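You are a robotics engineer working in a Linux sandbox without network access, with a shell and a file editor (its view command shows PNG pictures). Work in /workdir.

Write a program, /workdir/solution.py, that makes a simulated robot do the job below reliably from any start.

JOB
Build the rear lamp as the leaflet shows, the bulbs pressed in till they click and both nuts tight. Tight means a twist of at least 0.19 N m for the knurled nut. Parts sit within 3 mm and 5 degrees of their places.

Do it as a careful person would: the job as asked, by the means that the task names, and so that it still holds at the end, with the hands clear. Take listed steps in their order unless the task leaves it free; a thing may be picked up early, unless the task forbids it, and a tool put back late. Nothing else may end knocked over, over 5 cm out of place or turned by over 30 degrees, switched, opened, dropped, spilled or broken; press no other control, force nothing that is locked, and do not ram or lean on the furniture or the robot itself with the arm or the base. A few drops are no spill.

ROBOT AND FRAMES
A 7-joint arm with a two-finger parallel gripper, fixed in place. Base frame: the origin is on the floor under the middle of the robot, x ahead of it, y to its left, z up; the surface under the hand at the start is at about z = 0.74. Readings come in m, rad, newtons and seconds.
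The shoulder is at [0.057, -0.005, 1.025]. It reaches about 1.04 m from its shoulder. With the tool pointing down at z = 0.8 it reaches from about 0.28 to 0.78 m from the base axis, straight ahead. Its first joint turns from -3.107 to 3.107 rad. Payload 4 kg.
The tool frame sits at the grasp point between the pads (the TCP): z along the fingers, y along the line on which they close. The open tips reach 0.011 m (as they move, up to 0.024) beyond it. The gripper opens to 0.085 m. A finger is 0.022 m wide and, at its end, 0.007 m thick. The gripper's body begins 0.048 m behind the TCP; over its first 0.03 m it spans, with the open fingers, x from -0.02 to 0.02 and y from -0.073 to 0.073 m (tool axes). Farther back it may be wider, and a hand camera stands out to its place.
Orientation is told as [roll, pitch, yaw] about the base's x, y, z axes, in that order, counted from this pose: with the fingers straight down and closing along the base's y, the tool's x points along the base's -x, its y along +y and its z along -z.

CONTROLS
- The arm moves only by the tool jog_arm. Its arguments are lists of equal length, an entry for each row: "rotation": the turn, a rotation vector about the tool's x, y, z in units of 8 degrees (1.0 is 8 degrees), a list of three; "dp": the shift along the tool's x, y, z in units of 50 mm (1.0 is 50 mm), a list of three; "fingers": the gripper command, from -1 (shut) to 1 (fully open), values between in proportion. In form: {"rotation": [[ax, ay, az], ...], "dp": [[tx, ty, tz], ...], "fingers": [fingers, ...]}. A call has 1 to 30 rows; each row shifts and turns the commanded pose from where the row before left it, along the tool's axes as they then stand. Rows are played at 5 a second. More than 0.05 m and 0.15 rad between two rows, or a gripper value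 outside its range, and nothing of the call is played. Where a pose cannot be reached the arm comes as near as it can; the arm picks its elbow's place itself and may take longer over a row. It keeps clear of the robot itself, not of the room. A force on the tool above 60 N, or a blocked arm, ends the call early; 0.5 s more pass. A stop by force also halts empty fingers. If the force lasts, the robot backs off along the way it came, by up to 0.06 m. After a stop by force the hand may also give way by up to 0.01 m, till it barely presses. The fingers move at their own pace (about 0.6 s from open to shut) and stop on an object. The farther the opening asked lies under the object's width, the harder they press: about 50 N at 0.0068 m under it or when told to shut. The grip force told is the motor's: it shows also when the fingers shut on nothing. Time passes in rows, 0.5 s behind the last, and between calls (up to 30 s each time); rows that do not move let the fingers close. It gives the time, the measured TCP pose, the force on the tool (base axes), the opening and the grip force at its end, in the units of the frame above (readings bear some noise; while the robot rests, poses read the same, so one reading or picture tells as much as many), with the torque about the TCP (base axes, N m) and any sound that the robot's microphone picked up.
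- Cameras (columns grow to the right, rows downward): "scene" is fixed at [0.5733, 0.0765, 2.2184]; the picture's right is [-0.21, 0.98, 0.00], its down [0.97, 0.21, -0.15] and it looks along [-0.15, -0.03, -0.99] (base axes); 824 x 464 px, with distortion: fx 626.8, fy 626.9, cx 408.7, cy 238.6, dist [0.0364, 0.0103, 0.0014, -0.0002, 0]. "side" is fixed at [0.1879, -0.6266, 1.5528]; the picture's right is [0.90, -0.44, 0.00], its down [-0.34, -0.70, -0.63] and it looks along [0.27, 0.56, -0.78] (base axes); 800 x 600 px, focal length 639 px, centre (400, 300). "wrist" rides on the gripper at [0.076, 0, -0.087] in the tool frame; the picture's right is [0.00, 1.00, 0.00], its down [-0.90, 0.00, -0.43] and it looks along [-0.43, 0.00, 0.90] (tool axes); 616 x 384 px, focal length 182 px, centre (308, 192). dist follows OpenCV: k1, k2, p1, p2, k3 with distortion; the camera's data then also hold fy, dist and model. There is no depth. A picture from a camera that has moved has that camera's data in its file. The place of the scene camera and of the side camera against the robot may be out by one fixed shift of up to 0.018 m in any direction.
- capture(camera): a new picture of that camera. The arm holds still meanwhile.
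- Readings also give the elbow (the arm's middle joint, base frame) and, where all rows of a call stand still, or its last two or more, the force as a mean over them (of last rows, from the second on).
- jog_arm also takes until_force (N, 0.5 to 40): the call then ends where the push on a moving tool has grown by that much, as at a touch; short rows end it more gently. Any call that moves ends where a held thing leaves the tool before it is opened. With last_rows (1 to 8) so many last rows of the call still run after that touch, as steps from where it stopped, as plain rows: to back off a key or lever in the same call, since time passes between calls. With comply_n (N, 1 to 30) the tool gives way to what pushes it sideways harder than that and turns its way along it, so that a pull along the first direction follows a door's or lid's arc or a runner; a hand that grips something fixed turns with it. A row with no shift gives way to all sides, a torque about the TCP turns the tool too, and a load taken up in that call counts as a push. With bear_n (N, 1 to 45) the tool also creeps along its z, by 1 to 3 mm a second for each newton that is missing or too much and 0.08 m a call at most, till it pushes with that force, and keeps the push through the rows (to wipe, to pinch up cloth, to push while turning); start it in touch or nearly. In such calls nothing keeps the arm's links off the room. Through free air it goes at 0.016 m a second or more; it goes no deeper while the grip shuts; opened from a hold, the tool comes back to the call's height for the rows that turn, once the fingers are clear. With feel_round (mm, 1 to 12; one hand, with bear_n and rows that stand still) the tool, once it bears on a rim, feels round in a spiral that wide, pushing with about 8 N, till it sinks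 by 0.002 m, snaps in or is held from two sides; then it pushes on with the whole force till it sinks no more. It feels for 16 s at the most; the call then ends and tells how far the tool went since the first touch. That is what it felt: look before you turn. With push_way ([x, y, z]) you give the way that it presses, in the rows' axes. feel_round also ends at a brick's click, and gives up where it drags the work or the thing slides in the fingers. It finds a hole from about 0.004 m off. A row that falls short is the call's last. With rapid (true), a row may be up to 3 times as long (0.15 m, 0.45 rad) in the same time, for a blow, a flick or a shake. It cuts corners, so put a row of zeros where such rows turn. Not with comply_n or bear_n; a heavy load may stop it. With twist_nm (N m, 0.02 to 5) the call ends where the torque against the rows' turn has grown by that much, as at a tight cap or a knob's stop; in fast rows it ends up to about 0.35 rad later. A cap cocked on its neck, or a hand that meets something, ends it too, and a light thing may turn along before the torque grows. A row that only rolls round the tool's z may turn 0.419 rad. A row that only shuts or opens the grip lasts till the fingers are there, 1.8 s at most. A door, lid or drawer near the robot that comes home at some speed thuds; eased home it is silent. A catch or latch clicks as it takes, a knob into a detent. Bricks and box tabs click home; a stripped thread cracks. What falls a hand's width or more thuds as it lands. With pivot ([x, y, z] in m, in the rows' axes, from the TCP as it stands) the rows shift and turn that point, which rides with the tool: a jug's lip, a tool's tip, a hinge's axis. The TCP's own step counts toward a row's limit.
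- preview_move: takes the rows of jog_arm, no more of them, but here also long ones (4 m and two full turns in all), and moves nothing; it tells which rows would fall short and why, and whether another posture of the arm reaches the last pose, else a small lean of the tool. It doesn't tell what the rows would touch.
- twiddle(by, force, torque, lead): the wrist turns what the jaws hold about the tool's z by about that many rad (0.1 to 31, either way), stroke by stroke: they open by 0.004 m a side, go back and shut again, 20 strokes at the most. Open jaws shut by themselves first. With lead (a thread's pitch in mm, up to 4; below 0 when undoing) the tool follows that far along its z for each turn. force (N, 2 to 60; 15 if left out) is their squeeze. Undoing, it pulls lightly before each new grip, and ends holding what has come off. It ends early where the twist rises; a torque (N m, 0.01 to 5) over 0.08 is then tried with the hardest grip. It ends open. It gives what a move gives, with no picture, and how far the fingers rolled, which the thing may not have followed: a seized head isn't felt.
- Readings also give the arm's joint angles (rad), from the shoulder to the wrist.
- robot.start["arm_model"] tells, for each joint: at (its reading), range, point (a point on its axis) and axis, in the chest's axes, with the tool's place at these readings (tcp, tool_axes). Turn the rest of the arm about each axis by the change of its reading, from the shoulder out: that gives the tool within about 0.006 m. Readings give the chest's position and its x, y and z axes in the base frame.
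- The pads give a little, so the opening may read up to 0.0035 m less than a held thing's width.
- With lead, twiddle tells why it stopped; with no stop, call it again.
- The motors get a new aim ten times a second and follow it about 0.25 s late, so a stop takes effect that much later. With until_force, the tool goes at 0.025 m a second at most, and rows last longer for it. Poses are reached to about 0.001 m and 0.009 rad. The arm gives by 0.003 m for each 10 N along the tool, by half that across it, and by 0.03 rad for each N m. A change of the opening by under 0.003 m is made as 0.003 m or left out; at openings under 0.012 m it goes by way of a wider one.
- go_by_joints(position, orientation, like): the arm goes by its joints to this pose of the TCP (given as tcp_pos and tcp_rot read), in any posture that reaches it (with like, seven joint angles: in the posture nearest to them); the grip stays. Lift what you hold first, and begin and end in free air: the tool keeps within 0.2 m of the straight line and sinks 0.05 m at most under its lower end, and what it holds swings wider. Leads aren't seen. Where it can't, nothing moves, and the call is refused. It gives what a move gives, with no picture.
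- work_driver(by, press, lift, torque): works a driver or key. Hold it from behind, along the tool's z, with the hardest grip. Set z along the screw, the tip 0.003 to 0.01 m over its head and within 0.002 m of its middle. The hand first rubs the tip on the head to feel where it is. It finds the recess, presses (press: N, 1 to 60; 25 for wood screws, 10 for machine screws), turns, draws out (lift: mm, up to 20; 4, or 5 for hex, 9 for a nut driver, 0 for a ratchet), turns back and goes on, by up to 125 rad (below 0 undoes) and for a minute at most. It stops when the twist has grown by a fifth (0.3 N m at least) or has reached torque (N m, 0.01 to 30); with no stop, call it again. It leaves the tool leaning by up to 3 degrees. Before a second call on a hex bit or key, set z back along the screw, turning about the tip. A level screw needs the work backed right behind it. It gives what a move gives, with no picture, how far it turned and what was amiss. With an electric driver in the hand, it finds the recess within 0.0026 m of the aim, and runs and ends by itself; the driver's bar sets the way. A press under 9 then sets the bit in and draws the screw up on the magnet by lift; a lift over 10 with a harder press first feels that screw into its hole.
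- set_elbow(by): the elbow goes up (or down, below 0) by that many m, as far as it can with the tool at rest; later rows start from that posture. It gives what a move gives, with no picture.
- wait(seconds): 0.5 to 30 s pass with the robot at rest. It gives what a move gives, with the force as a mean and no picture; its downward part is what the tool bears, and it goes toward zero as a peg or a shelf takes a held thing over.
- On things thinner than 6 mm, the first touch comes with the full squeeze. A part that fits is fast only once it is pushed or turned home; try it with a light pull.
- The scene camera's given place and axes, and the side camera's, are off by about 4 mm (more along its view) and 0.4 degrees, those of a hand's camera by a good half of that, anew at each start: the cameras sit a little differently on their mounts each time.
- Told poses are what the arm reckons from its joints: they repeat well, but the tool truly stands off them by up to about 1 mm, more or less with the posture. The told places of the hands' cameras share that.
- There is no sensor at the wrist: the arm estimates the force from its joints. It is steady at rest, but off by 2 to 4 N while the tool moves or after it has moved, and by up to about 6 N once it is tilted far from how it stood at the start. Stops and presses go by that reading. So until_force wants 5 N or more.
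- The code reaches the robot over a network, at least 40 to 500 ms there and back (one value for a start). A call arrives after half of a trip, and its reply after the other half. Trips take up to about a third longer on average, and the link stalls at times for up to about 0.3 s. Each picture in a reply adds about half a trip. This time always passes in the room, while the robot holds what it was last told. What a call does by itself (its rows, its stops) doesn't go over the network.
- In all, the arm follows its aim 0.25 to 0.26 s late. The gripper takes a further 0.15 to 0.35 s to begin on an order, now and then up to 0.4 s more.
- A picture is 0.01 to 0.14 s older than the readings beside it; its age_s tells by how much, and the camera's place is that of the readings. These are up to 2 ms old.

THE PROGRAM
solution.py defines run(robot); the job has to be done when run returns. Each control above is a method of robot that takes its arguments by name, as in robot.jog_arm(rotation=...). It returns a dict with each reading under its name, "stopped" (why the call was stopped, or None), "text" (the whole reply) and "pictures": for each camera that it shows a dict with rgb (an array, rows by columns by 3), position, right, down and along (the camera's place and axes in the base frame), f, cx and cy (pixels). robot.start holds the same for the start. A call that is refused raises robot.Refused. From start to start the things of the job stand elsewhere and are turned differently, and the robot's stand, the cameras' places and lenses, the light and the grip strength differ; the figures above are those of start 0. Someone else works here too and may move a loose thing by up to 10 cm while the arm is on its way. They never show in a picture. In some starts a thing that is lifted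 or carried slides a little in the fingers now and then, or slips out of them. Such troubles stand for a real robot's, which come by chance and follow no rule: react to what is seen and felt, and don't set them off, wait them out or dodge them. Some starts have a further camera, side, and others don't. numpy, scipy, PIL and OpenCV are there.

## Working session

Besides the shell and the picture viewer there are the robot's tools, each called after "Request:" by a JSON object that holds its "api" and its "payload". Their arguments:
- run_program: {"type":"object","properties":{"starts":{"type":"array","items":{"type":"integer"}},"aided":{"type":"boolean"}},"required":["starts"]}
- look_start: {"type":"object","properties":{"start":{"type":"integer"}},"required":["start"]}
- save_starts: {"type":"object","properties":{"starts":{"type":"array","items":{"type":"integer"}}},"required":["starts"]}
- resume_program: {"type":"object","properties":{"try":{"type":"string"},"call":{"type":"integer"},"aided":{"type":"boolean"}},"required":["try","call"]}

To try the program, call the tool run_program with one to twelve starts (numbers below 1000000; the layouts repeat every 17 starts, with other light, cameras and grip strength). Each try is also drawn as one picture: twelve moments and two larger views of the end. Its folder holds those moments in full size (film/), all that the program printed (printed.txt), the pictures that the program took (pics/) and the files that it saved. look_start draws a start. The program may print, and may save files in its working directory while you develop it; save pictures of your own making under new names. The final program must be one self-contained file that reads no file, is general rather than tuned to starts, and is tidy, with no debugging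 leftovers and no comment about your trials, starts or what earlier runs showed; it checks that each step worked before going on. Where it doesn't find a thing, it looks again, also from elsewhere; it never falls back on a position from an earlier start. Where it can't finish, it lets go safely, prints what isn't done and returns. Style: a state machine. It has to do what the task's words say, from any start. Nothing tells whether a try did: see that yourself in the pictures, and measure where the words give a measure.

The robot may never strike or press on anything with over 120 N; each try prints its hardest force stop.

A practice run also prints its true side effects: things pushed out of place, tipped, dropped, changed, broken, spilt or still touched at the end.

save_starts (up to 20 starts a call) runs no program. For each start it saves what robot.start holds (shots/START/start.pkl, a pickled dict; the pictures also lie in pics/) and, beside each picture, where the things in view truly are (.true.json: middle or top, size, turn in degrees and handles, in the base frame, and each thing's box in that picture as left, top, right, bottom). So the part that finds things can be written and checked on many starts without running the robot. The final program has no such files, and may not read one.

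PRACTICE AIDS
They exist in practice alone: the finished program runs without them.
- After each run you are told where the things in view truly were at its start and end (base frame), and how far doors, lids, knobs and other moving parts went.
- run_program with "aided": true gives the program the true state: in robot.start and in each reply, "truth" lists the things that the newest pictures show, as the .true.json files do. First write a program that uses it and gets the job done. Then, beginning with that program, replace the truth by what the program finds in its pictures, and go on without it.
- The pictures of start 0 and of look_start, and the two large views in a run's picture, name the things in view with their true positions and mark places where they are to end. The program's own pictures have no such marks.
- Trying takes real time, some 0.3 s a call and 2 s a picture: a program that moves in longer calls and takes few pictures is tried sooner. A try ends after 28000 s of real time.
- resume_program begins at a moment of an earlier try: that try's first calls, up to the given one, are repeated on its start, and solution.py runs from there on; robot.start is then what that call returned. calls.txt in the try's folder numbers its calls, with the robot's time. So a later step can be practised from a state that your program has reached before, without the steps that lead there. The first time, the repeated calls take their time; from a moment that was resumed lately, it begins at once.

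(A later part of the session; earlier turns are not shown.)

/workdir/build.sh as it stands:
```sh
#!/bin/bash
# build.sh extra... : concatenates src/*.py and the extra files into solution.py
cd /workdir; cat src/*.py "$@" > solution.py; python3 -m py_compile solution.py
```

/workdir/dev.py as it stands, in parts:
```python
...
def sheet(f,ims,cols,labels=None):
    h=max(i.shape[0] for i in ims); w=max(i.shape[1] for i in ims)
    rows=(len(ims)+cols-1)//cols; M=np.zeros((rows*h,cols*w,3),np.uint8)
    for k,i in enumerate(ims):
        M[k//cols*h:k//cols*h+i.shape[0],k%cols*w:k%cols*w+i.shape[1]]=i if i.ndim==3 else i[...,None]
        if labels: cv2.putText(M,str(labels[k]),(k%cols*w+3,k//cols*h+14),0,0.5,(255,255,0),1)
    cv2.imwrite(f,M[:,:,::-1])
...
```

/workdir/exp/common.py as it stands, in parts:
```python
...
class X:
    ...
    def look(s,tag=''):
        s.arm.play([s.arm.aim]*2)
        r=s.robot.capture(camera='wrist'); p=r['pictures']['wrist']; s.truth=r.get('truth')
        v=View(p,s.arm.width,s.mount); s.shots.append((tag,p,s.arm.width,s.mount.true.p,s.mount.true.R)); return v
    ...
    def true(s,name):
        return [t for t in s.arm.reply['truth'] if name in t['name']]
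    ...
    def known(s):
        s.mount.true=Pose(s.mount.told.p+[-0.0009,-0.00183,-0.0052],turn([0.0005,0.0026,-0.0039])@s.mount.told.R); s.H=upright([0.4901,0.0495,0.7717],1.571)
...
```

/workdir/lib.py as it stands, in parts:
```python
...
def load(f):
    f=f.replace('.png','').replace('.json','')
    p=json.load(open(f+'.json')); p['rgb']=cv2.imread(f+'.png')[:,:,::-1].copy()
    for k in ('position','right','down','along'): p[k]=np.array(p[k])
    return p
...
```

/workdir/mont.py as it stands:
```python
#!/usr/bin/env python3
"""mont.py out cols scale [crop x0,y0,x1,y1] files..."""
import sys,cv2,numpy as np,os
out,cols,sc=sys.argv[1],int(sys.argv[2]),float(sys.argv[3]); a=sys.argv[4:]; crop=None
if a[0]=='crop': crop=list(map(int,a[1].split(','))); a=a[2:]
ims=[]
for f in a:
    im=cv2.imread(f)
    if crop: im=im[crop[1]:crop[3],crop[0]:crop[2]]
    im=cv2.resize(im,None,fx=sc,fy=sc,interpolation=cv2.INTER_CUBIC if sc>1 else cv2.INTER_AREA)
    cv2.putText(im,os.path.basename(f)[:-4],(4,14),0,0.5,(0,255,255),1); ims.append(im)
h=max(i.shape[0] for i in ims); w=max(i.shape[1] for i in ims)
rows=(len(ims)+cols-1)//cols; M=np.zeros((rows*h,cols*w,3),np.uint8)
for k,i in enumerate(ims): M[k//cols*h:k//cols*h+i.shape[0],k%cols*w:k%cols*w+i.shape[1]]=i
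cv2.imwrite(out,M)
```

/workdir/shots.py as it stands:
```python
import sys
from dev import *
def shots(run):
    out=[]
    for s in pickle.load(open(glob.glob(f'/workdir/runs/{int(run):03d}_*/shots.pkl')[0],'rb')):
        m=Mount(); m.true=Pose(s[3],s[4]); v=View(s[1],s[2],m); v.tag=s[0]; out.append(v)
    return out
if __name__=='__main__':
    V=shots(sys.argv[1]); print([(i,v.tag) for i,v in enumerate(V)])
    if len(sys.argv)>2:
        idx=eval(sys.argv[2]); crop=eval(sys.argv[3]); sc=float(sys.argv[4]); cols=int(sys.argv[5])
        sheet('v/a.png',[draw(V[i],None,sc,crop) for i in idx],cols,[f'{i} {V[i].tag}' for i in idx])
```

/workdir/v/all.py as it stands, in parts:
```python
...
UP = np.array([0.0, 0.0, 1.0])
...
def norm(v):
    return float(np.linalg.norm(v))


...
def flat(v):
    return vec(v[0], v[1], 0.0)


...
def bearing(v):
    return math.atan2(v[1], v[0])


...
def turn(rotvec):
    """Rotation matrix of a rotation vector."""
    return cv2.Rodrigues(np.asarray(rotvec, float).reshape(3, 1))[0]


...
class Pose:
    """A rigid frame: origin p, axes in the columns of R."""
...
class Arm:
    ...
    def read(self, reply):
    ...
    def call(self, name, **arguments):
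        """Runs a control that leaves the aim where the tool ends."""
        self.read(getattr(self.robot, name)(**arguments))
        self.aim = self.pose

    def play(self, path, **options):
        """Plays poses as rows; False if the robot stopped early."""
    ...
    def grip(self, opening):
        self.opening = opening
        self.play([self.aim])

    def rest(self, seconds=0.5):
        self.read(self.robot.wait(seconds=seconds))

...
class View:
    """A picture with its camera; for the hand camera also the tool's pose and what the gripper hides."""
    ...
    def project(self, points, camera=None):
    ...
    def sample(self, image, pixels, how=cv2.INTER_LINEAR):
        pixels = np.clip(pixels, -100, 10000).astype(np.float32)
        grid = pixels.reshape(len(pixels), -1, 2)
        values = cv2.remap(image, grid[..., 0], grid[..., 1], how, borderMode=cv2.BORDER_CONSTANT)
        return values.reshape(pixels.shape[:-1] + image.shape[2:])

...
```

```bash
cd /workdir; cat runs/012_start0/printed.txt | sed -e "s/'size': \[[^]]*\], //g; s/'name': //g; s/; the commanded pose now.*//" | grep -v "^     {'" | cut -c1-450; python3 shots.py 12
```

```text
[{'lamp bezel', 'centre': [0.49, 0.05, 0.792], 'yaw': 90.0, 'tilt': 0, 'foot_top_z': [0.789, 0.795]}]
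nut [ 0.5939 -0.2507  0.74  ] 0.8833333333333333 [0.294  0.2962 0.2977 0.01   0.01   0.01  ]
nut [ 0.5939 -0.2506  0.7399] 0.7333333333333333 [0.2831 0.2429 0.293  0.01   0.01   0.01  ]
[ 0.7199 -1.0958 29.9482]
[-0.3485 -0.4459 30.0205]
grip t 736.0 p [ 0.5942 -0.2506  0.7698] err [-0.6 -0.7  0. ] [ 6. -0. -1.] F [0.58 0.61 0.78] T [-0.22, 0.25, 0.16] w 0.026 19.4 q [-0.29  0.96  0.3   1.29 -0.31  0.94  0.25] None 
held [ 0.445  -0.7184 -0.0256] [ 0.4363  0.287  -0.    ] 0.926829268292683 [0.4167 0.3275 0.4763 9.8152 9.5307 0.01  ]
held [ 0.0267 -0.0565 -0.0145] [ 0.5633 -0.0308 -0.    ] 0.9024390243902439 [0.2826 0.2758 0.2762 9.5238 9.2688 0.01  ] err [ 0.2576  1.1332 -0.8601] [-0.0026  0.0002  1.    ]
held [ 0.0044 -0.0211 -0.0063] [ 0.3446 -0.1935 -0.    ] 0.8536585365853658 [0.2828 0.2765 0.2762 9.5211 9.2608 0.01  ] err [ 0.4866  0.1695 -0.7806] [-0.0023  0.      1.    ]
held [ 0.0139 -0.0009 -0.0037] [0.2848 0.0387 0.    ] 0.8536585365853658 [0.283  0.2761 0.2761 9.5197 9.266  0.01  ] err [-0.5265  0.1162  0.0229] [-0.0022 -0.0007  1.    ]
in t 758.0 p [0.4897 0.1752 0.8312] err [0. 0. 0.] [6. 0. 0.] F [0.3 0.8 1.1] T [-0.11, 0.0, 0.25] w 0.026 18.8 q [ 0.5   0.62  0.18  1.76 -0.15  0.77 -0.25] stopped in row 12: the force on the tool changed by as much as was asked
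   | ["joints allow a turn about the tool's z of: [3.665, -4.363]", "stopped in row 12: the force on the tool changed by as much as was asked
depth [0.1253 0.276  6.9891] [{'knurled nut', 'centre': [0.49, -0.075, 0.804], 'yaw': 90.0, 'tilt': 0, 'foot_top_z': [0.795, 0.812]}, {'knurled nut', 'centre': [0.49, 0.175, 0.809], 'yaw': -95.0, 'tilt': 0, 'foot_top_z': [0.801, 0.818]}]
tw t 823.5 p [0.4896 0.1753 0.8288] err [0. 0. 0.] [0. 0. 0.] F [ 0.36 -0.09  0.19] T [0.0, 0.01, -0.08] w 0.0385 0.0 q [ 0.95  0.78  0.92  1.79 -0.76  0.96 -3.03] None 
   | ['mean force: [0.36, -0.09, 0.19]', 'fingers rolled: 15.882', 'strokes: 6']
[{'knurled nut', 'centre': [0.49, -0.075, 0.804], 'yaw': 90.0, 'tilt': 0, 'foot_top_z': [0.795, 0.812]}, {'knurled nut', 'centre': [0.49, 0.175, 0.807], 'yaw': 74.0, 'tilt': 0, 'foot_top_z': [0.798, 0.815]}] [{'lamp bezel', 'centre': [0.49, 0.05, 0.792], 'yaw': 90.0, 'tilt': 0, 'foot_top_z': [0.789, 0.795]}]
tw t 885.0 p [0.4906 0.1753 0.8276] err [0. 0. 0.] [0. 0. 0.] F [ 0.58 -0.96  0.31] T [0.12, 0.16, -0.03] w 0.0385 0.0 q [ 0.96  0.79  0.92  1.77 -0.74  0.97 -3.05] None 
   | ['mean force: [0.58, -0.96, 0.31]', 'fingers rolled: 12.566', 'strokes: 5']
[{'knurled nut', 'centre': [0.49, -0.075, 0.804], 'yaw': 90.0, 'tilt': 0, 'foot_top_z': [0.795, 0.812]}, {'knurled nut', 'centre': [0.49, 0.175, 0.805], 'yaw': 72.0, 'tilt': 0, 'foot_top_z': [0.796, 0.813]}] [{'lamp bezel', 'centre': [0.49, 0.05, 0.792], 'yaw': 90.0, 'tilt': 0, 'foot_top_z': [0.789, 0.795]}]
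tw t 954.2 p [0.4904 0.1748 0.8261] err [0. 0. 0.] [0. 0. 0.] F [0.77 0.85 1.43] T [-0.13, 0.1, 0.09] w 0.0381 0.0 q [ 0.67  0.66  0.43  1.76 -0.35  0.8  -1.52] the twist at the wrist rose to the torque asked for 
   | ['mean force: [0.77, 0.85, 1.43]', 'fingers rolled: 10.629', 'strokes: 6', 'stopped: the twist at the wrist rose to the torque asked for']
[{'knurled nut', 'centre': [0.49, -0.075, 0.804], 'yaw': 90.0, 'tilt': 0, 'foot_top_z': [0.795, 0.812]}, {'knurled nut', 'centre': [0.49, 0.175, 0.803], 'yaw': 140.0, 'tilt': 0, 'foot_top_z': [0.795, 0.812]}] [{'lamp bezel', 'centre': [0.489, 0.05, 0.792], 'yaw': 90.0, 'tilt': 0, 'foot_top_z': [0.789, 0.795]}]
tw t 967.8 p [0.4904 0.1749 0.8263] err [0. 0. 0.] [0. 0. 0.] F [0.2  0.67 0.12] T [-0.13, 0.06, -0.03] w 0.0381 0.0 q [ 0.69  0.66  0.46  1.76 -0.38  0.81 -1.62] the twist at the wrist rose to the torque asked for 
   | ['mean force: [0.2, 0.67, 0.12]', 'fingers rolled: 0.035', 'strokes: 2', 'stopped: the twist at the wrist rose to the torque asked for']
[{'knurled nut', 'centre': [0.49, -0.075, 0.804], 'yaw': 90.0, 'tilt': 0, 'foot_top_z': [0.795, 0.812]}, {'knurled nut', 'centre': [0.49, 0.175, 0.803], 'yaw': 133.0, 'tilt': 0, 'foot_top_z': [0.795, 0.812]}] [{'lamp bezel', 'centre': [0.489, 0.05, 0.792], 'yaw': 90.0, 'tilt': 0, 'foot_top_z': [0.789, 0.795]}]
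tw t 981.5 p [0.4904 0.1751 0.8264] err [0. 0. 0.] [0. 0. 0.] F [ 1.49 -0.07  0.68] T [0.06, 0.19, 0.01] w 0.0381 0.0 q [ 0.7   0.66  0.48  1.76 -0.4   0.81 -1.68] the twist at the wrist rose to the torque asked for 
   | ['mean force: [1.49, -0.07, 0.68]', 'fingers rolled: 0.017', 'strokes: 2', 'stopped: the twist at the wrist rose to the torque asked for']
[{'knurled nut', 'centre': [0.49, -0.075, 0.804], 'yaw': 90.0, 'tilt': 0, 'foot_top_z': [0.795, 0.812]}, {'knurled nut', 'centre': [0.49, 0.175, 0.803], 'yaw': 130.0, 'tilt': 0, 'foot_top_z': [0.795, 0.812]}] [{'lamp bezel', 'centre': [0.489, 0.05, 0.792], 'yaw': 90.0, 'tilt': 0, 'foot_top_z': [0.789, 0.795]}]
tw t 1008.4 p [ 0.4902 -0.0749  0.8256] err [0. 0. 0.] [0. 0. 0.] F [-0.4   0.08  0.5 ] T [-0.04, -0.03, 0.16] w 0.0392 0.0 q [ 0.33  0.68  0.76  1.87 -0.62  0.84 -1.73] the twist at the wrist rose to the torque asked for 
   | ['mean force: [-0.4, 0.08, 0.5]', 'fingers rolled: 3.368', 'strokes: 3', 'stopped: the twist at the wrist rose to the torque asked for']
[{'knurled nut', 'centre': [0.49, -0.075, 0.803], 'yaw': -97.0, 'tilt': 0, 'foot_top_z': [0.795, 0.812]}, {'knurled nut', 'centre': [0.49, 0.175, 0.803], 'yaw': 130.0, 'tilt': 0, 'foot_top_z': [0.795, 0.812]}] [{'lamp bezel', 'centre': [0.489, 0.05, 0.792], 'yaw': 90.0, 'tilt': 0, 'foot_top_z': [0.789, 0.795]}]
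tw t 1027.8 p [0.49   0.175  0.8268] err [0. 0. 0.] [0. 0. 0.] F [0.65 1.06 0.62] T [-0.15, 0.08, 0.06] w 0.0381 0.1 q [ 0.47  0.63  0.13  1.75 -0.11  0.77 -0.31] the twist at the wrist rose to the torque asked for 
   | ['mean force: [0.65, 1.06, 0.62]', 'fingers rolled: 0.017', 'strokes: 2', 'stopped: the twist at the wrist rose to the torque asked for']
[{'knurled nut', 'centre': [0.49, -0.075, 0.803], 'yaw': -97.0, 'tilt': 0, 'foot_top_z': [0.795, 0.812]}, {'knurled nut', 'centre': [0.49, 0.175, 0.803], 'yaw': 131.0, 'tilt': 0, 'foot_top_z': [0.795, 0.812]}] [{'lamp bezel', 'centre': [0.489, 0.05, 0.792], 'yaw': 90.0, 'tilt': 0, 'foot_top_z': [0.789, 0.795]}]
tw t 1046.6 p [ 0.4903 -0.0746  0.8264] err [0. 0. 0.] [0. 0. 0.] F [0.23 0.44 1.01] T [0.05, 0.0, 0.14] w 0.0385 0.0 q [-0.2   0.59 -0.04  1.85  0.03  0.7   0.72] the twist at the wrist rose to the torque asked for 
   | ['mean force: [0.23, 0.44, 1.01]', 'fingers rolled: 0.454', 'strokes: 2', 'stopped: the twist at the wrist rose to the torque asked for']
[{'knurled nut', 'centre': [0.49, -0.075, 0.803], 'yaw': -124.0, 'tilt': 0, 'foot_top_z': [0.795, 0.812]}, {'knurled nut', 'centre': [0.49, 0.175, 0.803], 'yaw': 131.0, 'tilt': 0, 'foot_top_z': [0.795, 0.812]}] [{'lamp bezel', 'centre': [0.489, 0.05, 0.792], 'yaw': 90.0, 'tilt': 0, 'foot_top_z': [0.789, 0.795]}]
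[(0, ''), (1, 'nut'), (2, 'at'), (3, 'at'), (4, 'lifted'), (5, 'high'), (6, 'over'), (7, 'over'), (8, 'over'), (9, 'in'), (10, 'tw'), (11, 'tw'), (12, 'tw'), (13, 'tw'), (14, 'tw'), (15, 'tw'), (16, 'tw'), (17, 'tw'), (18, 'side')]
```

```bash
cd /workdir && cat > exp/e8.py <<'E'
def brief(arm):
    print('   |',[l for l in arm.reply['text'].splitlines() if l.split(':')[0] not in ('clock','tcp_pos','tcp_rot','wrist_force','torque','width','gripper_force','joint angles','elbow','chest position','chest axes')])
def run(robot):
    x=X(robot); x.known(); arm=x.arm; x.look()
    yaw=lambda:[(t['yaw'],t['centre'][2]) for t in x.true('nut')]
    def probe(T,sign=1):
        arm.grip(0.0); arm.rest(); t0=arm.reply['torque'][2]
        for k in range(10):
            arm.play([arm.aim@Pose(R=turn(UP*sign*0.01))]*1); arm.rest(); print('  probe',k,round(arm.reply['torque'][2]-t0,2),yaw(),round(arm.pose.yaw,3))
            if abs(arm.reply['torque'][2]-t0)>T: break
        arm.grip(0.038)
    probe(0.35)
    for T in (0.3,0.4,0.5,0.7,1.0,1.5):
        arm.call('twiddle',by=3,force=15,torque=T,lead=1.0); print(T,yaw()); brief(arm); arm.opening=arm.width
        if arm.heard: break
E
./build.sh exp/common.py exp/e8.py; grep twiddle runs/012_start0/calls.txt | tail -1
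```

```text
452 1046.6 s twiddle
```

```bash
cd /workdir && python3 - <<'E'
s=open('exp/e8.py').read()
s=s.replace("    probe(0.35)\n","""    arm.call('twiddle',by=31,force=15,torque=0.2,lead=1.0); print(0.2,yaw()); brief(arm)
    if not arm.stopped: arm.call('twiddle',by=31,force=15,torque=0.2,lead=1.0); print(0.2,yaw()); brief(arm)
    probe(0.35)
""").replace("(0.3,0.4,0.5","(0.25,0.3,0.4,0.5")
open('exp/e8.py','w').write(s)
E
./build.sh exp/common.py exp/e8.py
```

```text
(no output)
```

Request:
{"api": "resume_program", "payload": {"try": "runs/011_start0", "call": 393, "aided": true}}

```text
start 0: the program ran to its end; ended at 935 s after 33 calls; force stops 0; side effects: none; picture: runs/013_start0/film.png
truly, at the start (base frame, m): lamp gasket middle [0.5, 0.255, 0.756], turned -2.0 degrees; lamp reflector middle [0.499, 0.361, 0.762], turned 9.0 degrees; amber lens middle [0.347, -0.193, 0.756], turned 124.0 degrees; red lens middle [0.375, -0.397, 0.756], turned 115.0 degrees; white lens middle [0.578, -0.36, 0.756], turned -82.0 degrees; lamp bezel middle [0.503, 0.481, 0.757], turned 1.0 degrees; lamp bulb middle [0.613, 0.122, 0.749], turned -168.0 degrees; lamp bulb middle [0.313, -0.045, 0.749], turned 82.0 degrees; lamp bulb middle [0.412, -0.112, 0.749], turned 144.0 degrees; knurled nut middle [0.616, -0.14, 0.748], turned -62.0 degrees; knurled nut middle [0.594, -0.25, 0.748], turned -117.0 degrees
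truly, at the end (base frame, m): lamp gasket middle [0.49, 0.051, 0.774], turned 90.0 degrees; lamp reflector middle [0.49, 0.05, 0.784], turned 90.0 degrees; amber lens middle [0.49, 0.112, 0.802], turned 63.0 degrees; red lens middle [0.299, -0.398, 0.756], turned 115.0 degrees; white lens middle [0.49, -0.012, 0.802], turned -140.0 degrees; lamp bezel middle [0.49, 0.05, 0.796], turned 90.0 degrees; lamp bulb middle [0.49, 0.05, 0.791], turned -38.0 degrees; knurled nut middle [0.49, -0.075, 0.801], turned -76.0 degrees; knurled nut middle [0.594, -0.25, 0.748], turned -117.0 degrees; leaflet middle [0.822, -0.022, 0.873], turned -76.0 degrees
0.2 [(13.0, 0.802), (-117.0, 0.748)]
   | ['mean force: [-0.34, -0.05, 0.18]', 'fingers rolled: 13.701', 'strokes: 7', 'stopped: the twist at the wrist rose to the torque asked for']
  probe 0 0.07 [(13.0, 0.802), (-117.0, 0.748)] -1.088
  probe 1 0.07 [(12.0, 0.802), (-117.0, 0.748)] -1.098
  probe 2 0.05 [(12.0, 0.802), (-117.0, 0.748)] -1.109
  probe 3 0.0 [(11.0, 0.802), (-117.0, 0.748)] -1.116
  probe 4 0.02 [(11.0, 0.802), (-117.0, 0.748)] -1.126
  probe 5 0.01 [(10.0, 0.802), (-117.0, 0.748)] -1.136
  probe 6 -0.03 [(10.0, 0.802), (-117.0, 0.748)] -1.145
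  probe 7 0.0 [(9.0, 0.802), (-117.0, 0.748)] -1.156
  probe 8 0.05 [(9.0, 0.802), (-117.0, 0.748)] -1.164
  probe 9 0.05 [(8.0, 0.802), (-117.0, 0.748)] -1.175
0.25 [(4.0, 0.802), (-117.0, 0.748)]
   | ['mean force: [0.61, 1.15, 1.31]', 'fingers rolled: 0.017', 'strokes: 2', 'stopped: the twist at the wrist rose to the torque asked for']
0.3 [(1.0, 0.802), (-117.0, 0.748)]
   | ['mean force: [-0.56, 0.8, 0.56]', 'fingers rolled: 0.017', 'strokes: 2', 'stopped: the twist at the wrist rose to the torque asked for']
0.4 [(-9.0, 0.802), (-117.0, 0.748)]
   | ['mean force: [0.43, -0.4, 1.35]', 'fingers rolled: 0.035', 'strokes: 2', 'stopped: the twist at the wrist rose to the torque asked for']
0.5 [(-23.0, 0.801), (-117.0, 0.748)]
   | ['mean force: [0.82, 0.15, 0.49]', 'fingers rolled: 0.017', 'strokes: 2', 'stopped: the twist at the wrist rose to the torque asked for']
0.7 [(-55.0, 0.801), (-117.0, 0.748)]
   | ['mean force: [0.72, 0.97, 0.69]', 'fingers rolled: 3.002', 'strokes: 3']
1.0 [(-67.0, 0.801), (-117.0, 0.748)]
   | ['mean force: [0.59, -0.06, 0.27]', 'fingers rolled: 3.002', 'strokes: 2']
1.5 [(-76.0, 0.801), (-117.0, 0.748)]
   | ['mean force: [0.27, 0.12, 1.04]', 'fingers rolled: 3.002', 'strokes: 3']
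```

```bash
cd /workdir; cat runs/013_start0/printed.txt | cut -c1-250
```

```text
0.2 [(13.0, 0.802), (-117.0, 0.748)]
   | ['mean force: [-0.34, -0.05, 0.18]', 'fingers rolled: 13.701', 'strokes: 7', 'stopped: the twist at the wrist rose to the torque asked for']
  probe 0 0.07 [(13.0, 0.802), (-117.0, 0.748)] -1.088
  probe 1 0.07 [(12.0, 0.802), (-117.0, 0.748)] -1.098
  probe 2 0.05 [(12.0, 0.802), (-117.0, 0.748)] -1.109
  probe 3 0.0 [(11.0, 0.802), (-117.0, 0.748)] -1.116
  probe 4 0.02 [(11.0, 0.802), (-117.0, 0.748)] -1.126
  probe 5 0.01 [(10.0, 0.802), (-117.0, 0.748)] -1.136
  probe 6 -0.03 [(10.0, 0.802), (-117.0, 0.748)] -1.145
  probe 7 0.0 [(9.0, 0.802), (-117.0, 0.748)] -1.156
  probe 8 0.05 [(9.0, 0.802), (-117.0, 0.748)] -1.164
  probe 9 0.05 [(8.0, 0.802), (-117.0, 0.748)] -1.175
0.25 [(4.0, 0.802), (-117.0, 0.748)]
   | ['mean force: [0.61, 1.15, 1.31]', 'fingers rolled: 0.017', 'strokes: 2', 'stopped: the twist at the wrist rose to the torque asked for']
0.3 [(1.0, 0.802), (-117.0, 0.748)]
   | ['mean force: [-0.56, 0.8, 0.56]', 'fingers rolled: 0.017', 'strokes: 2', 'stopped: the twist at the wrist rose to the torque asked for']
0.4 [(-9.0, 0.802), (-117.0, 0.748)]
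   | ['mean force: [0.43, -0.4, 1.35]', 'fingers rolled: 0.035', 'strokes: 2', 'stopped: the twist at the wrist rose to the torque asked for']
0.5 [(-23.0, 0.801), (-117.0, 0.748)]
   | ['mean force: [0.82, 0.15, 0.49]', 'fingers rolled: 0.017', 'strokes: 2', 'stopped: the twist at the wrist rose to the torque asked for']
0.7 [(-55.0, 0.801), (-117.0, 0.748)]
   | ['mean force: [0.72, 0.97, 0.69]', 'fingers rolled: 3.002', 'strokes: 3']
1.0 [(-67.0, 0.801), (-117.0, 0.748)]
   | ['mean force: [0.59, -0.06, 0.27]', 'fingers rolled: 3.002', 'strokes: 2']
1.5 [(-76.0, 0.801), (-117.0, 0.748)]
   | ['mean force: [0.27, 0.12, 1.04]', 'fingers rolled: 3.002', 'strokes: 3']
```

```bash
cd /workdir && for r in 007 008 009 010 011 012 013; do echo $r $(stat -c %y runs/${r}_start0/solution.py | cut -c12-19) $(stat -c %y runs/${r}_start0/film.png | cut -c12-19) $(tail -1 runs/${r}_start0/calls.txt) $(ls runs/${r}_start0/pics | wc -l); done; ls -l --time-style=full-iso runs/012_start0/pics | tail -8;  ls -l --time-style=full-iso exp
```

```text
007 11:05:39 00:00:00 137 195.3 s capture 30
008 11:09:29 00:00:00 142 202.1 s capture 2
009 11:11:40 00:00:00 186 275.0 s jog_arm 20
010 11:13:35 00:00:00 356 518.6 s capture 90
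011 11:19:02 00:00:00 401 809.0 s capture 30
012 11:29:24 00:00:00 457 1053.3 s capture 38
013 11:39:16 00:00:00 426 934.6 s twiddle 2
-rw-r--r-- 1 agent agent    200 1970-01-01 00:00:00.000000000 +0000 509_wrist.json
-rw-r--r-- 1 agent agent 292754 1970-01-01 00:00:00.000000000 +0000 509_wrist.png
-rw-r--r-- 1 agent agent    200 1970-01-01 00:00:00.000000000 +0000 513_wrist.json
-rw-r--r-- 1 agent agent 275729 1970-01-01 00:00:00.000000000 +0000 513_wrist.png
-rw-r--r-- 1 agent agent    199 1970-01-01 00:00:00.000000000 +0000 517_wrist.json
-rw-r--r-- 1 agent agent 300420 1970-01-01 00:00:00.000000000 +0000 517_wrist.png
-rw-r--r-- 1 agent agent    199 1970-01-01 00:00:00.000000000 +0000 520_wrist.json
-rw-r--r-- 1 agent agent 295761 1970-01-01 00:00:00.000000000 +0000 520_wrist.png
total 44
-rw-r--r-- 1 agent agent 4391 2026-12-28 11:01:04.681167360 +0000 common.py
-rw-r--r-- 1 agent agent 2107 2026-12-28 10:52:58.529262380 +0000 e1.py
-rw-r--r-- 1 agent agent  225 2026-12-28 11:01:04.689167360 +0000 e2.py
-rw-r--r-- 1 agent agent 3044 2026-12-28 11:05:20.366516293 +0000 e3.py
-rw-r--r-- 1 agent agent  687 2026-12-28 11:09:23.209462258 +0000 e4.py
-rw-r--r-- 1 agent agent 5797 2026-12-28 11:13:17.942898662 +0000 e5.py
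-rw-r--r-- 1 agent agent 2264 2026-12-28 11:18:46.638007263 +0000 e6.py
-rw-r--r-- 1 agent agent 2731 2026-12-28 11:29:14.894551497 +0000 e7.py
-rw-r--r-- 1 agent agent 1110 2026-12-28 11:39:02.893697436 +0000 e8.py
```

```bash
cd /workdir && python3 mont.py v/a.png 3 0.72 $(for i in 0 1 2 3 4 5 6 7 8; do echo shots/$i/pics/000_scene.png; done); python3 mont.py v/b.png 3 0.72 $(for i in 9 10 11 12 13 14 15 16; do echo shots/$i/pics/000_scene.png; done)
```

```text
(no output)
```

View /workdir/v/a.png

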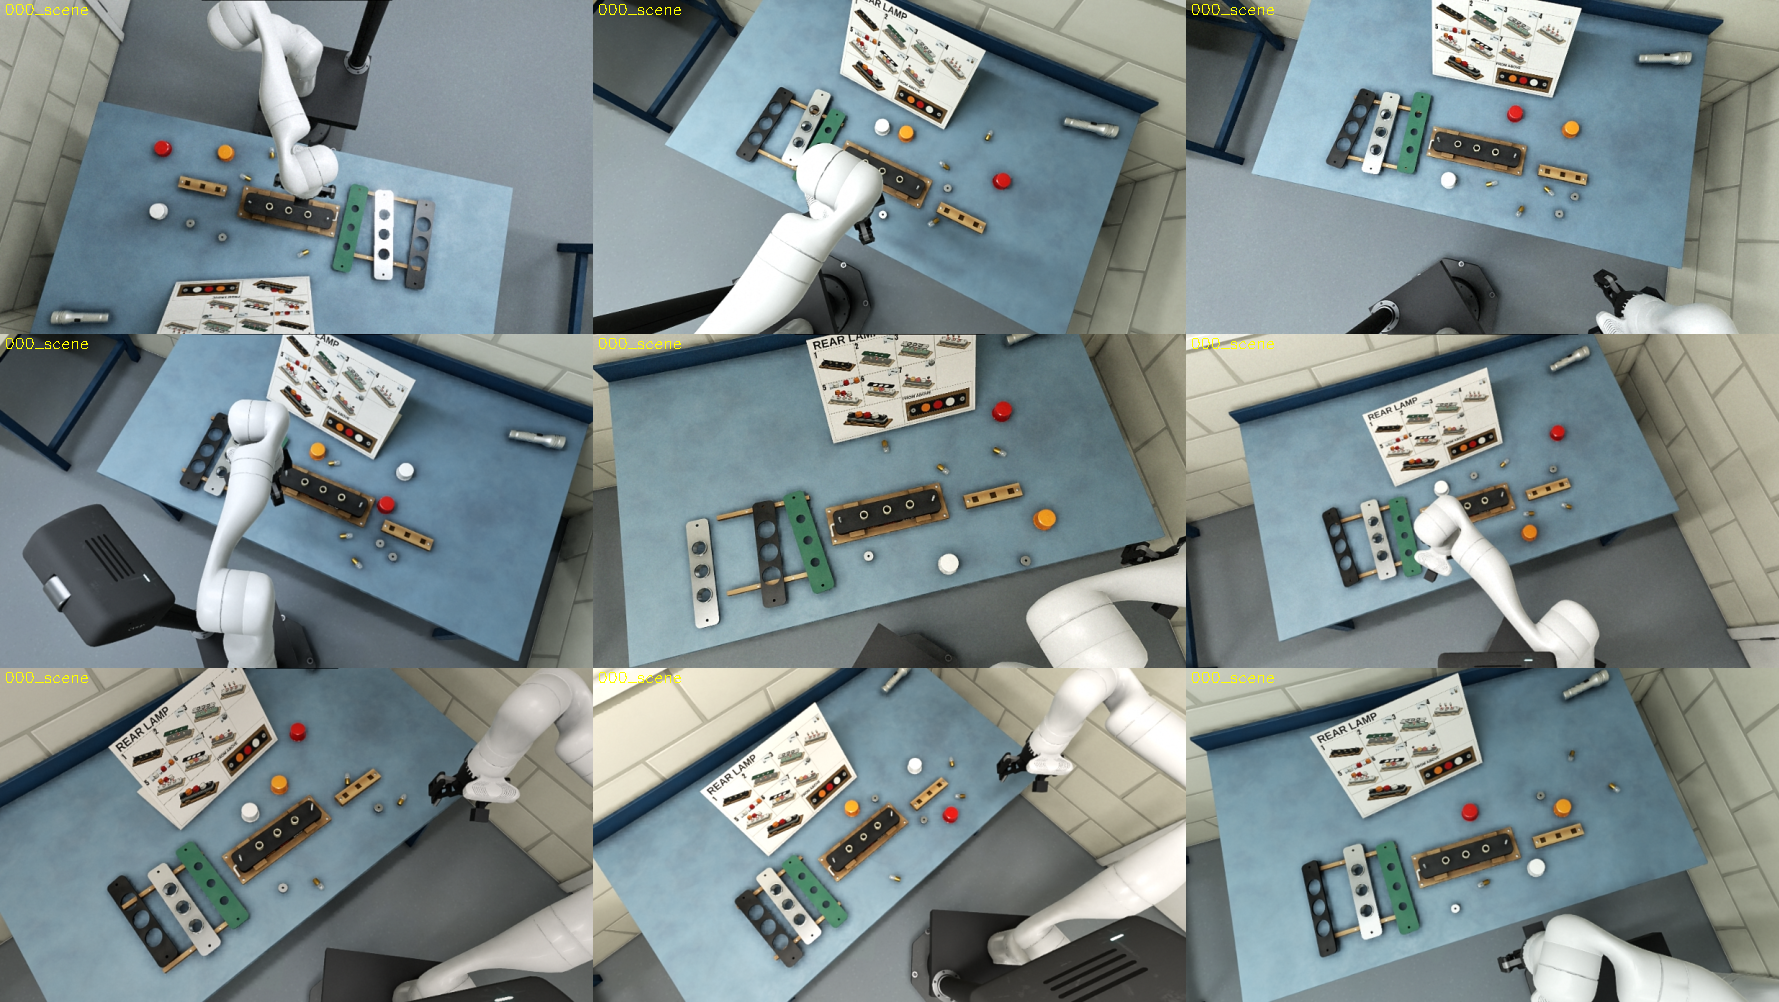

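View /workdir/v/b.png

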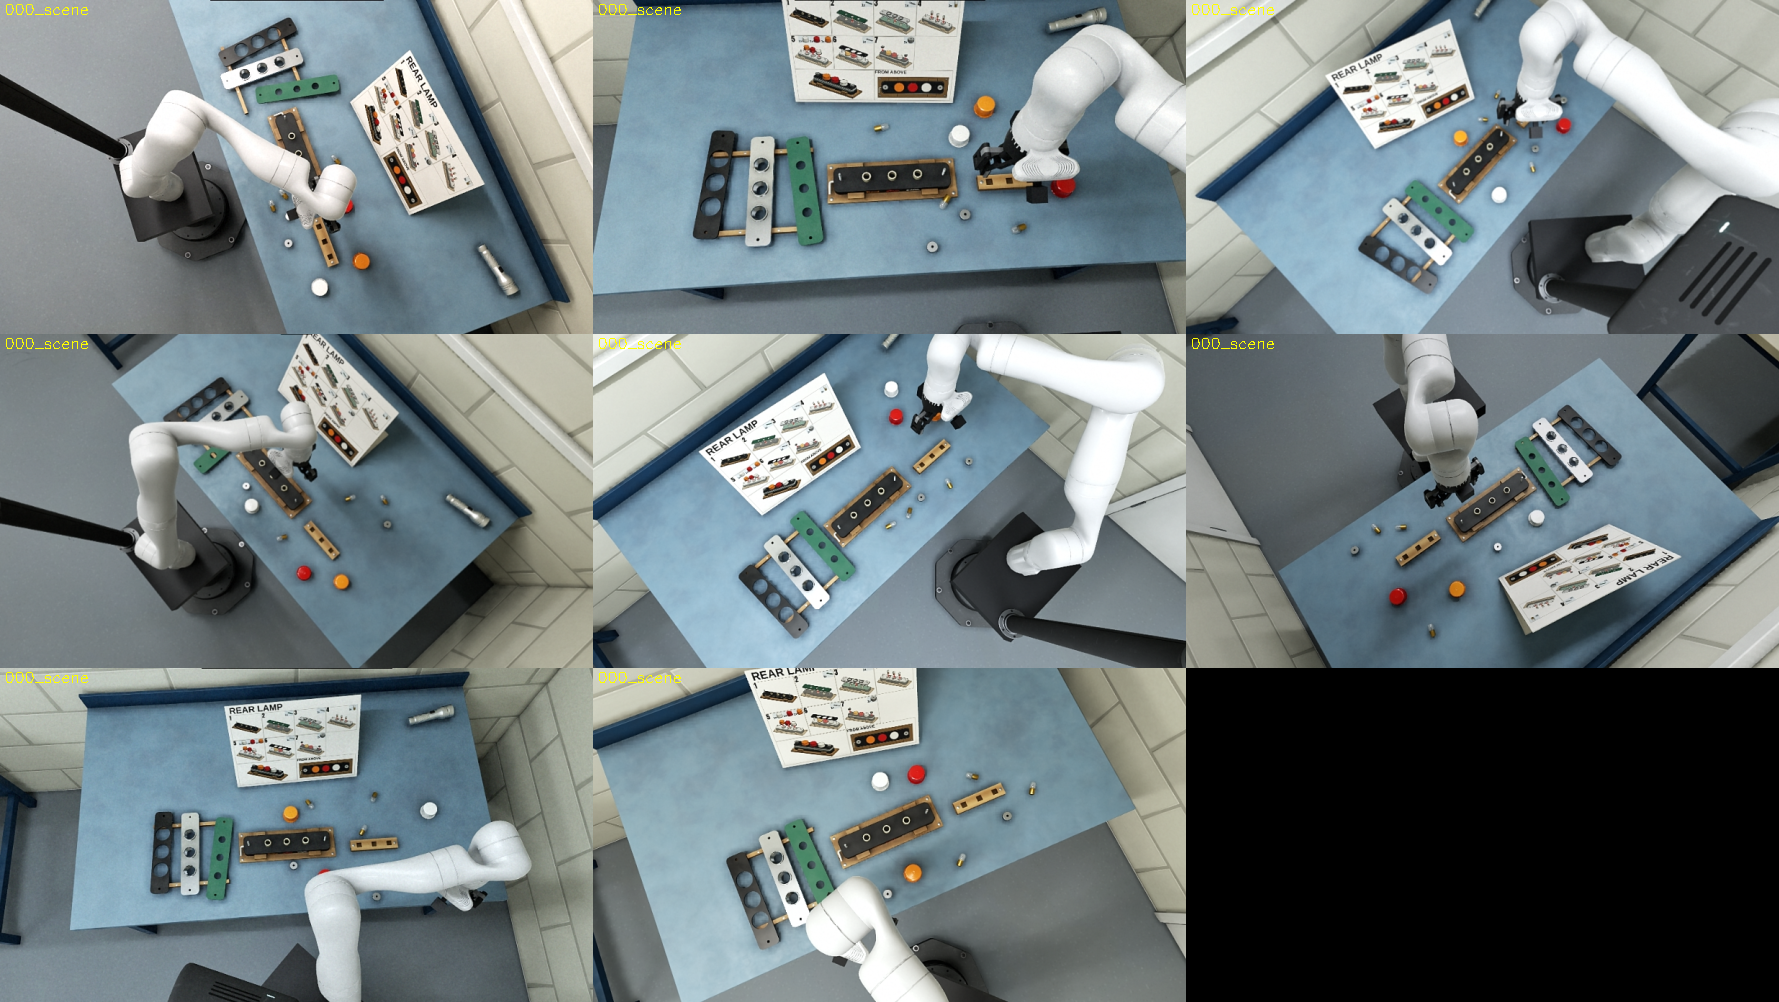

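```bash
cd /workdir && cat > t7.py <<'E'
from dev import *
def truth(s):
    T={}
    for f in glob.glob(f'shots/{s}/pics/*.true.json'):
        for t in json.load(open(f))['things']: T[(t['name'],tuple(t['centre']))]=t
    return list(T.values())
if __name__=='__main__':
  for s in range(17):
    st=pickle.load(open(f'shots/{s}/start.pkl','rb'))
    print(s,st['tcp_pos'],st['tcp_rot'],np.round(st['joint angles'],1))
    out=[]
    for t in truth(s):
        c=np.array(t['centre']); d=flat(c)-[0.06,0,0]
        if t['name'][5:] in('gasket','reflector','bezel'):
            out.append('%s d=%.2f rel=%d z=%.3f t=%d'%(t['name'][5:8],norm(d),(t['yaw']-math.degrees(bearing(d))+90)%180-90,c[2],t['tilt']))
        elif t['name']=='leaflet': out.append('leaf %s %s %s'%(t['centre'],t['yaw'],t['size']))
        elif norm(d)>0.7 or norm(d)<0.3: out.append('%s d=%.2f'%(t['name'],norm(d)))
    print('     ','; '.join(out))
E
python3 t7.py
```

```text
0 [0.4521, 0.0845, 1.1086] [0.002, 0.0, 0.0] [-0.6  0.4 -1.2  1.4  0.4  1.6  2.5]
      gas d=0.51 rel=-32 z=0.756 t=0; ref d=0.57 rel=-30 z=0.762 t=0; bez d=0.65 rel=-46 z=0.757 t=0; lamp bulb d=0.26
1 [0.3564, 0.2406, 1.1106] [0.001, 0.0, -0.002] [ 0.4  0.2 -0.3  1.5  0.   1.5  2.4]
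      gas d=0.58 rel=-22 z=0.756 t=0; ref d=0.65 rel=-22 z=0.762 t=0; amber lens d=0.71; red lens d=0.79; bez d=0.68 rel=-40 z=0.757 t=0; lamp bulb d=0.87
2 [0.4768, -0.0512, 1.0771] [0.0, 0.0, 0.002] [ 0.3  0.3  0.6  1.5 -0.1  1.4 -2.9]
      gas d=0.67 rel=-20 z=0.756 t=0; ref d=0.69 rel=-31 z=0.762 t=0; amber lens d=0.78; red lens d=0.75; bez d=0.74 rel=-47 z=0.757 t=0
3 [0.2502, 0.3858, 1.0881] [0.0, 0.0, 0.0] [ 1.1  0.3 -0.   1.4  0.   1.5  2. ]
      gas d=0.60 rel=-32 z=0.756 t=0; ref d=0.65 rel=-33 z=0.762 t=0; white lens d=0.74; bez d=0.69 rel=-39 z=0.757 t=0
4 [0.509, -0.1909, 1.0383] [0.002, 0.0, 0.002] [-0.   0.5  0.6  1.3 -0.3  1.4 -2.5]
      gas d=0.52 rel=-17 z=0.756 t=0; ref d=0.67 rel=-48 z=0.748 t=0; red lens d=0.82; bez d=0.56 rel=-37 z=0.757 t=0
5 [0.1959, 0.416, 1.0802] [0.002, 0.0, 0.0] [ 1.3  0.3  0.   1.4 -0.   1.5  1.9]
      gas d=0.66 rel=-32 z=0.756 t=0; ref d=0.72 rel=-35 z=0.762 t=0; red lens d=0.83; white lens d=0.71; bez d=0.81 rel=-36 z=0.756 t=20; lamp bulb d=0.73; knurled nut d=0.71
6 [0.4597, -0.0201, 1.0368] [0.0, 0.0, 0.0] [ 2.2 -0.9  1.3  1.6  0.9  1.7  2.3]
      gas d=0.59 rel=-20 z=0.756 t=0; ref d=0.62 rel=-30 z=0.762 t=0; red lens d=0.84; bez d=0.71 rel=-33 z=0.755 t=12
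7 [0.4727, 0.0293, 1.0511] [0.0, -0.002, -0.002] [ 2.3 -0.7  1.5  1.6  0.7  1.6  2.4]
      gas d=0.61 rel=-30 z=0.756 t=0; ref d=0.68 rel=-37 z=0.762 t=0; bez d=0.72 rel=-41 z=0.757 t=0
8 [0.2414, 0.289, 1.1075] [0.001, -0.002, 0.0] [ 1.   0.1 -0.   1.6  0.   1.5  2.1]
      gas d=0.73 rel=-49 z=0.756 t=0; ref d=0.82 rel=-54 z=0.762 t=0; bez d=0.92 rel=-59 z=0.755 t=21; lamp bulb d=0.71
9 [0.4831, -0.2491, 1.0275] [0.0, 0.0, 0.0] [-0.2  0.5  0.6  1.3 -0.3  1.4 -2.4]
      gas d=0.53 rel=-30 z=0.755 t=5; ref d=0.50 rel=-32 z=0.762 t=0; bez d=0.57 rel=-31 z=0.757 t=0; leaf [0.833, -0.139, 0.873] -85.0 [0.42, 0.193, 0.265]
10 [0.4344, 0.1503, 1.056] [0.0, 0.002, 0.0] [-0.3  0.4 -0.9  1.5  0.3  1.4  2.5]
      gas d=0.73 rel=-42 z=0.756 t=0; ref d=0.82 rel=-54 z=0.762 t=0; bez d=0.93 rel=-62 z=0.757 t=0; lamp bulb d=0.73
11 [0.3619, 0.262, 1.1048] [0.0, 0.0, 0.0] [ 0.5  0.2 -0.2  1.4  0.   1.5  2.4]
      gas d=0.55 rel=-27 z=0.756 t=0; ref d=0.61 rel=-36 z=0.762 t=0; bez d=0.66 rel=-35 z=0.757 t=0
12 [0.5335, -0.0808, 1.0299] [0.0, 0.0, 0.0] [ 0.3  0.5  0.8  1.4 -0.3  1.4 -2.7]
      gas d=0.43 rel=-27 z=0.756 t=0; ref d=0.53 rel=-37 z=0.762 t=0; bez d=0.58 rel=-49 z=0.757 t=0; lamp bulb d=0.76; knurled nut d=0.75; leaf [0.832, 0.051, 0.873] -89.0 [0.42, 0.193, 0.265]
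13 [0.5434, -0.0131, 1.0086] [0.0, 0.0, 0.0] [-0.6  0.6 -0.9  1.4  0.5  1.4  2.8]
      gas d=0.66 rel=-42 z=0.756 t=0; ref d=0.74 rel=-50 z=0.762 t=0; white lens d=0.77; bez d=0.82 rel=-52 z=0.757 t=0
14 [0.486, -0.1176, 1.0973] [0.0, 0.0, 0.0] [ 0.1  0.3  0.5  1.3 -0.2  1.5 -2.7]
      gas d=0.49 rel=-31 z=0.756 t=0; ref d=0.53 rel=-37 z=0.762 t=0; bez d=0.62 rel=-41 z=0.757 t=0; lamp bulb d=0.76
15 [0.4738, 0.0135, 1.1141] [0.0, -0.002, 0.0] [ 0.9  0.6  1.6  1.4 -0.6  1.7 -2.6]
      gas d=0.60 rel=-39 z=0.756 t=0; ref d=0.68 rel=-37 z=0.762 t=0; white lens d=0.75; bez d=0.75 rel=-44 z=0.757 t=0; lamp bulb d=0.73
16 [0.2595, 0.3799, 1.0479] [0.002, 0.0, 0.001] [ 1.1  0.3 -0.   1.5  0.   1.3  2.1]
      gas d=0.63 rel=-19 z=0.756 t=0; ref d=0.66 rel=-28 z=0.762 t=0; red lens d=0.74; white lens d=0.74; bez d=0.70 rel=-35 z=0.757 t=0; lamp bulb d=0.71; lamp bulb d=0.72
```

Request:
{"api": "save_starts", "payload": {"starts": [17,18,19,20,21,22,23,24,25,26,27,28,29,30,31,32,33,34,35,36]}}

```text
shots/17: start.pkl, pics/000_scene.true.json, pics/000_wrist.true.json, pics/000_side.true.json
shots/18: start.pkl, pics/000_scene.true.json, pics/000_wrist.true.json, pics/000_side.true.json
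shots/19: start.pkl, pics/000_scene.true.json, pics/000_wrist.true.json, pics/000_side.true.json
shots/20: start.pkl, pics/000_scene.true.json, pics/000_wrist.true.json, pics/000_side.true.json
shots/21: start.pkl, pics/000_scene.true.json, pics/000_wrist.true.json, pics/000_side.true.json
shots/22: start.pkl, pics/000_scene.true.json, pics/000_wrist.true.json, pics/000_side.true.json
shots/23: start.pkl, pics/000_scene.true.json, pics/000_wrist.true.json, pics/000_side.true.json
shots/24: start.pkl, pics/000_scene.true.json, pics/000_wrist.true.json, pics/000_side.true.json
shots/25: start.pkl, pics/000_scene.true.json, pics/000_wrist.true.json, pics/000_side.true.json
shots/26: start.pkl, pics/000_scene.true.json, pics/000_wrist.true.json, pics/000_side.true.json
shots/27: start.pkl, pics/000_scene.true.json, pics/000_wrist.true.json, pics/000_side.true.json
shots/28: start.pkl, pics/000_scene.true.json, pics/000_wrist.true.json, pics/000_side.true.json
shots/29: start.pkl, pics/000_scene.true.json, pics/000_wrist.true.json, pics/000_side.true.json
shots/30: start.pkl, pics/000_scene.true.json, pics/000_wrist.true.json, pics/000_side.true.json
shots/31: start.pkl, pics/000_scene.true.json, pics/000_wrist.true.json, pics/000_side.true.json
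shots/32: start.pkl, pics/000_scene.true.json, pics/000_wrist.true.json, pics/000_side.true.json
shots/33: start.pkl, pics/000_scene.true.json, pics/000_wrist.true.json, pics/000_side.true.json
shots/34: start.pkl, pics/000_scene.true.json, pics/000_wrist.true.json, pics/000_side.true.json
shots/35: start.pkl, pics/000_scene.true.json, pics/000_wrist.true.json, pics/000_side.true.json
shots/36: start.pkl, pics/000_scene.true.json, pics/000_wrist.true.json, pics/000_side.true.json
```

```bash
cd /workdir && cat > t8.py <<'E'
from dev import *
from t7 import truth
ims=[];lab=[]
names=['bulb','nut','white','amber']
rows={n:[] for n in names}
for s in range(17,37):
    st=pickle.load(open(f'shots/{s}/start.pkl','rb')); v=View(st['pictures']['scene'])
    T=json.load(open(f'shots/{s}/pics/000_scene.true.json'))['things']
    for t in T:
        for n in names:
            if n in t['name']:
                b=t['box']; u,w=(b[0]+b[2])//2,(b[1]+b[3])//2
                c=v.rgb[max(w-17,0):w+17,max(u-17,0):u+17].astype(np.uint8)
                rows[n].append(cv2.resize(c,None,fx=2.6,fy=2.6,interpolation=cv2.INTER_CUBIC))
    g=np.stack(np.meshgrid(np.arange(0.3,0.75,0.01),np.arange(-0.3,0.5,0.01),[0.74]),-1).reshape(-1,3)
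    px=v.sample(v.rgb,v.project(g)); u=(px[:,2]-px[:,0])/(px.sum(1)+1); k=px[(u>0.08)&(u<0.3)]
    print(s,list(st['pictures']),np.median(k,0),v.camera.p,v.focal)
sheet('v/a.png',rows['bulb'][:54]+rows['nut'][:36]+rows['white'][:18]+rows['amber'][:18],18)
E
python3 t8.py
```

```text
17 ['scene', 'wrist', 'side'] [ 88.1099 116.666  131.5918] [ 0.2673 -0.2489  1.8157] [430.6 430.6]
18 ['scene', 'wrist', 'side'] [ 97.     121.375  136.4023] [0.4187 0.485  1.861 ] [406.7 406.7]
19 ['scene', 'wrist', 'side'] [43.731  50.8364 55.9927] [0.3067 0.1725 1.8206] [466.6 466.6]
20 ['scene', 'wrist', 'side'] [ 98.3076 124.0557 136.9512] [0.109  0.4047 1.8054] [528.7 528.8]
21 ['scene', 'wrist', 'side'] [121.0391 150.5117 168.0625] [-0.0645  0.3752  1.8731] [405.9 405.9]Traceback (most recent call last):
  File "/workdir/t8.py", line 12, in <module>
    b=t['box']; u,w=(b[0]+b[2])//2,(b[1]+b[3])//2
      ~^^^^^^^
KeyError: 'box'
```

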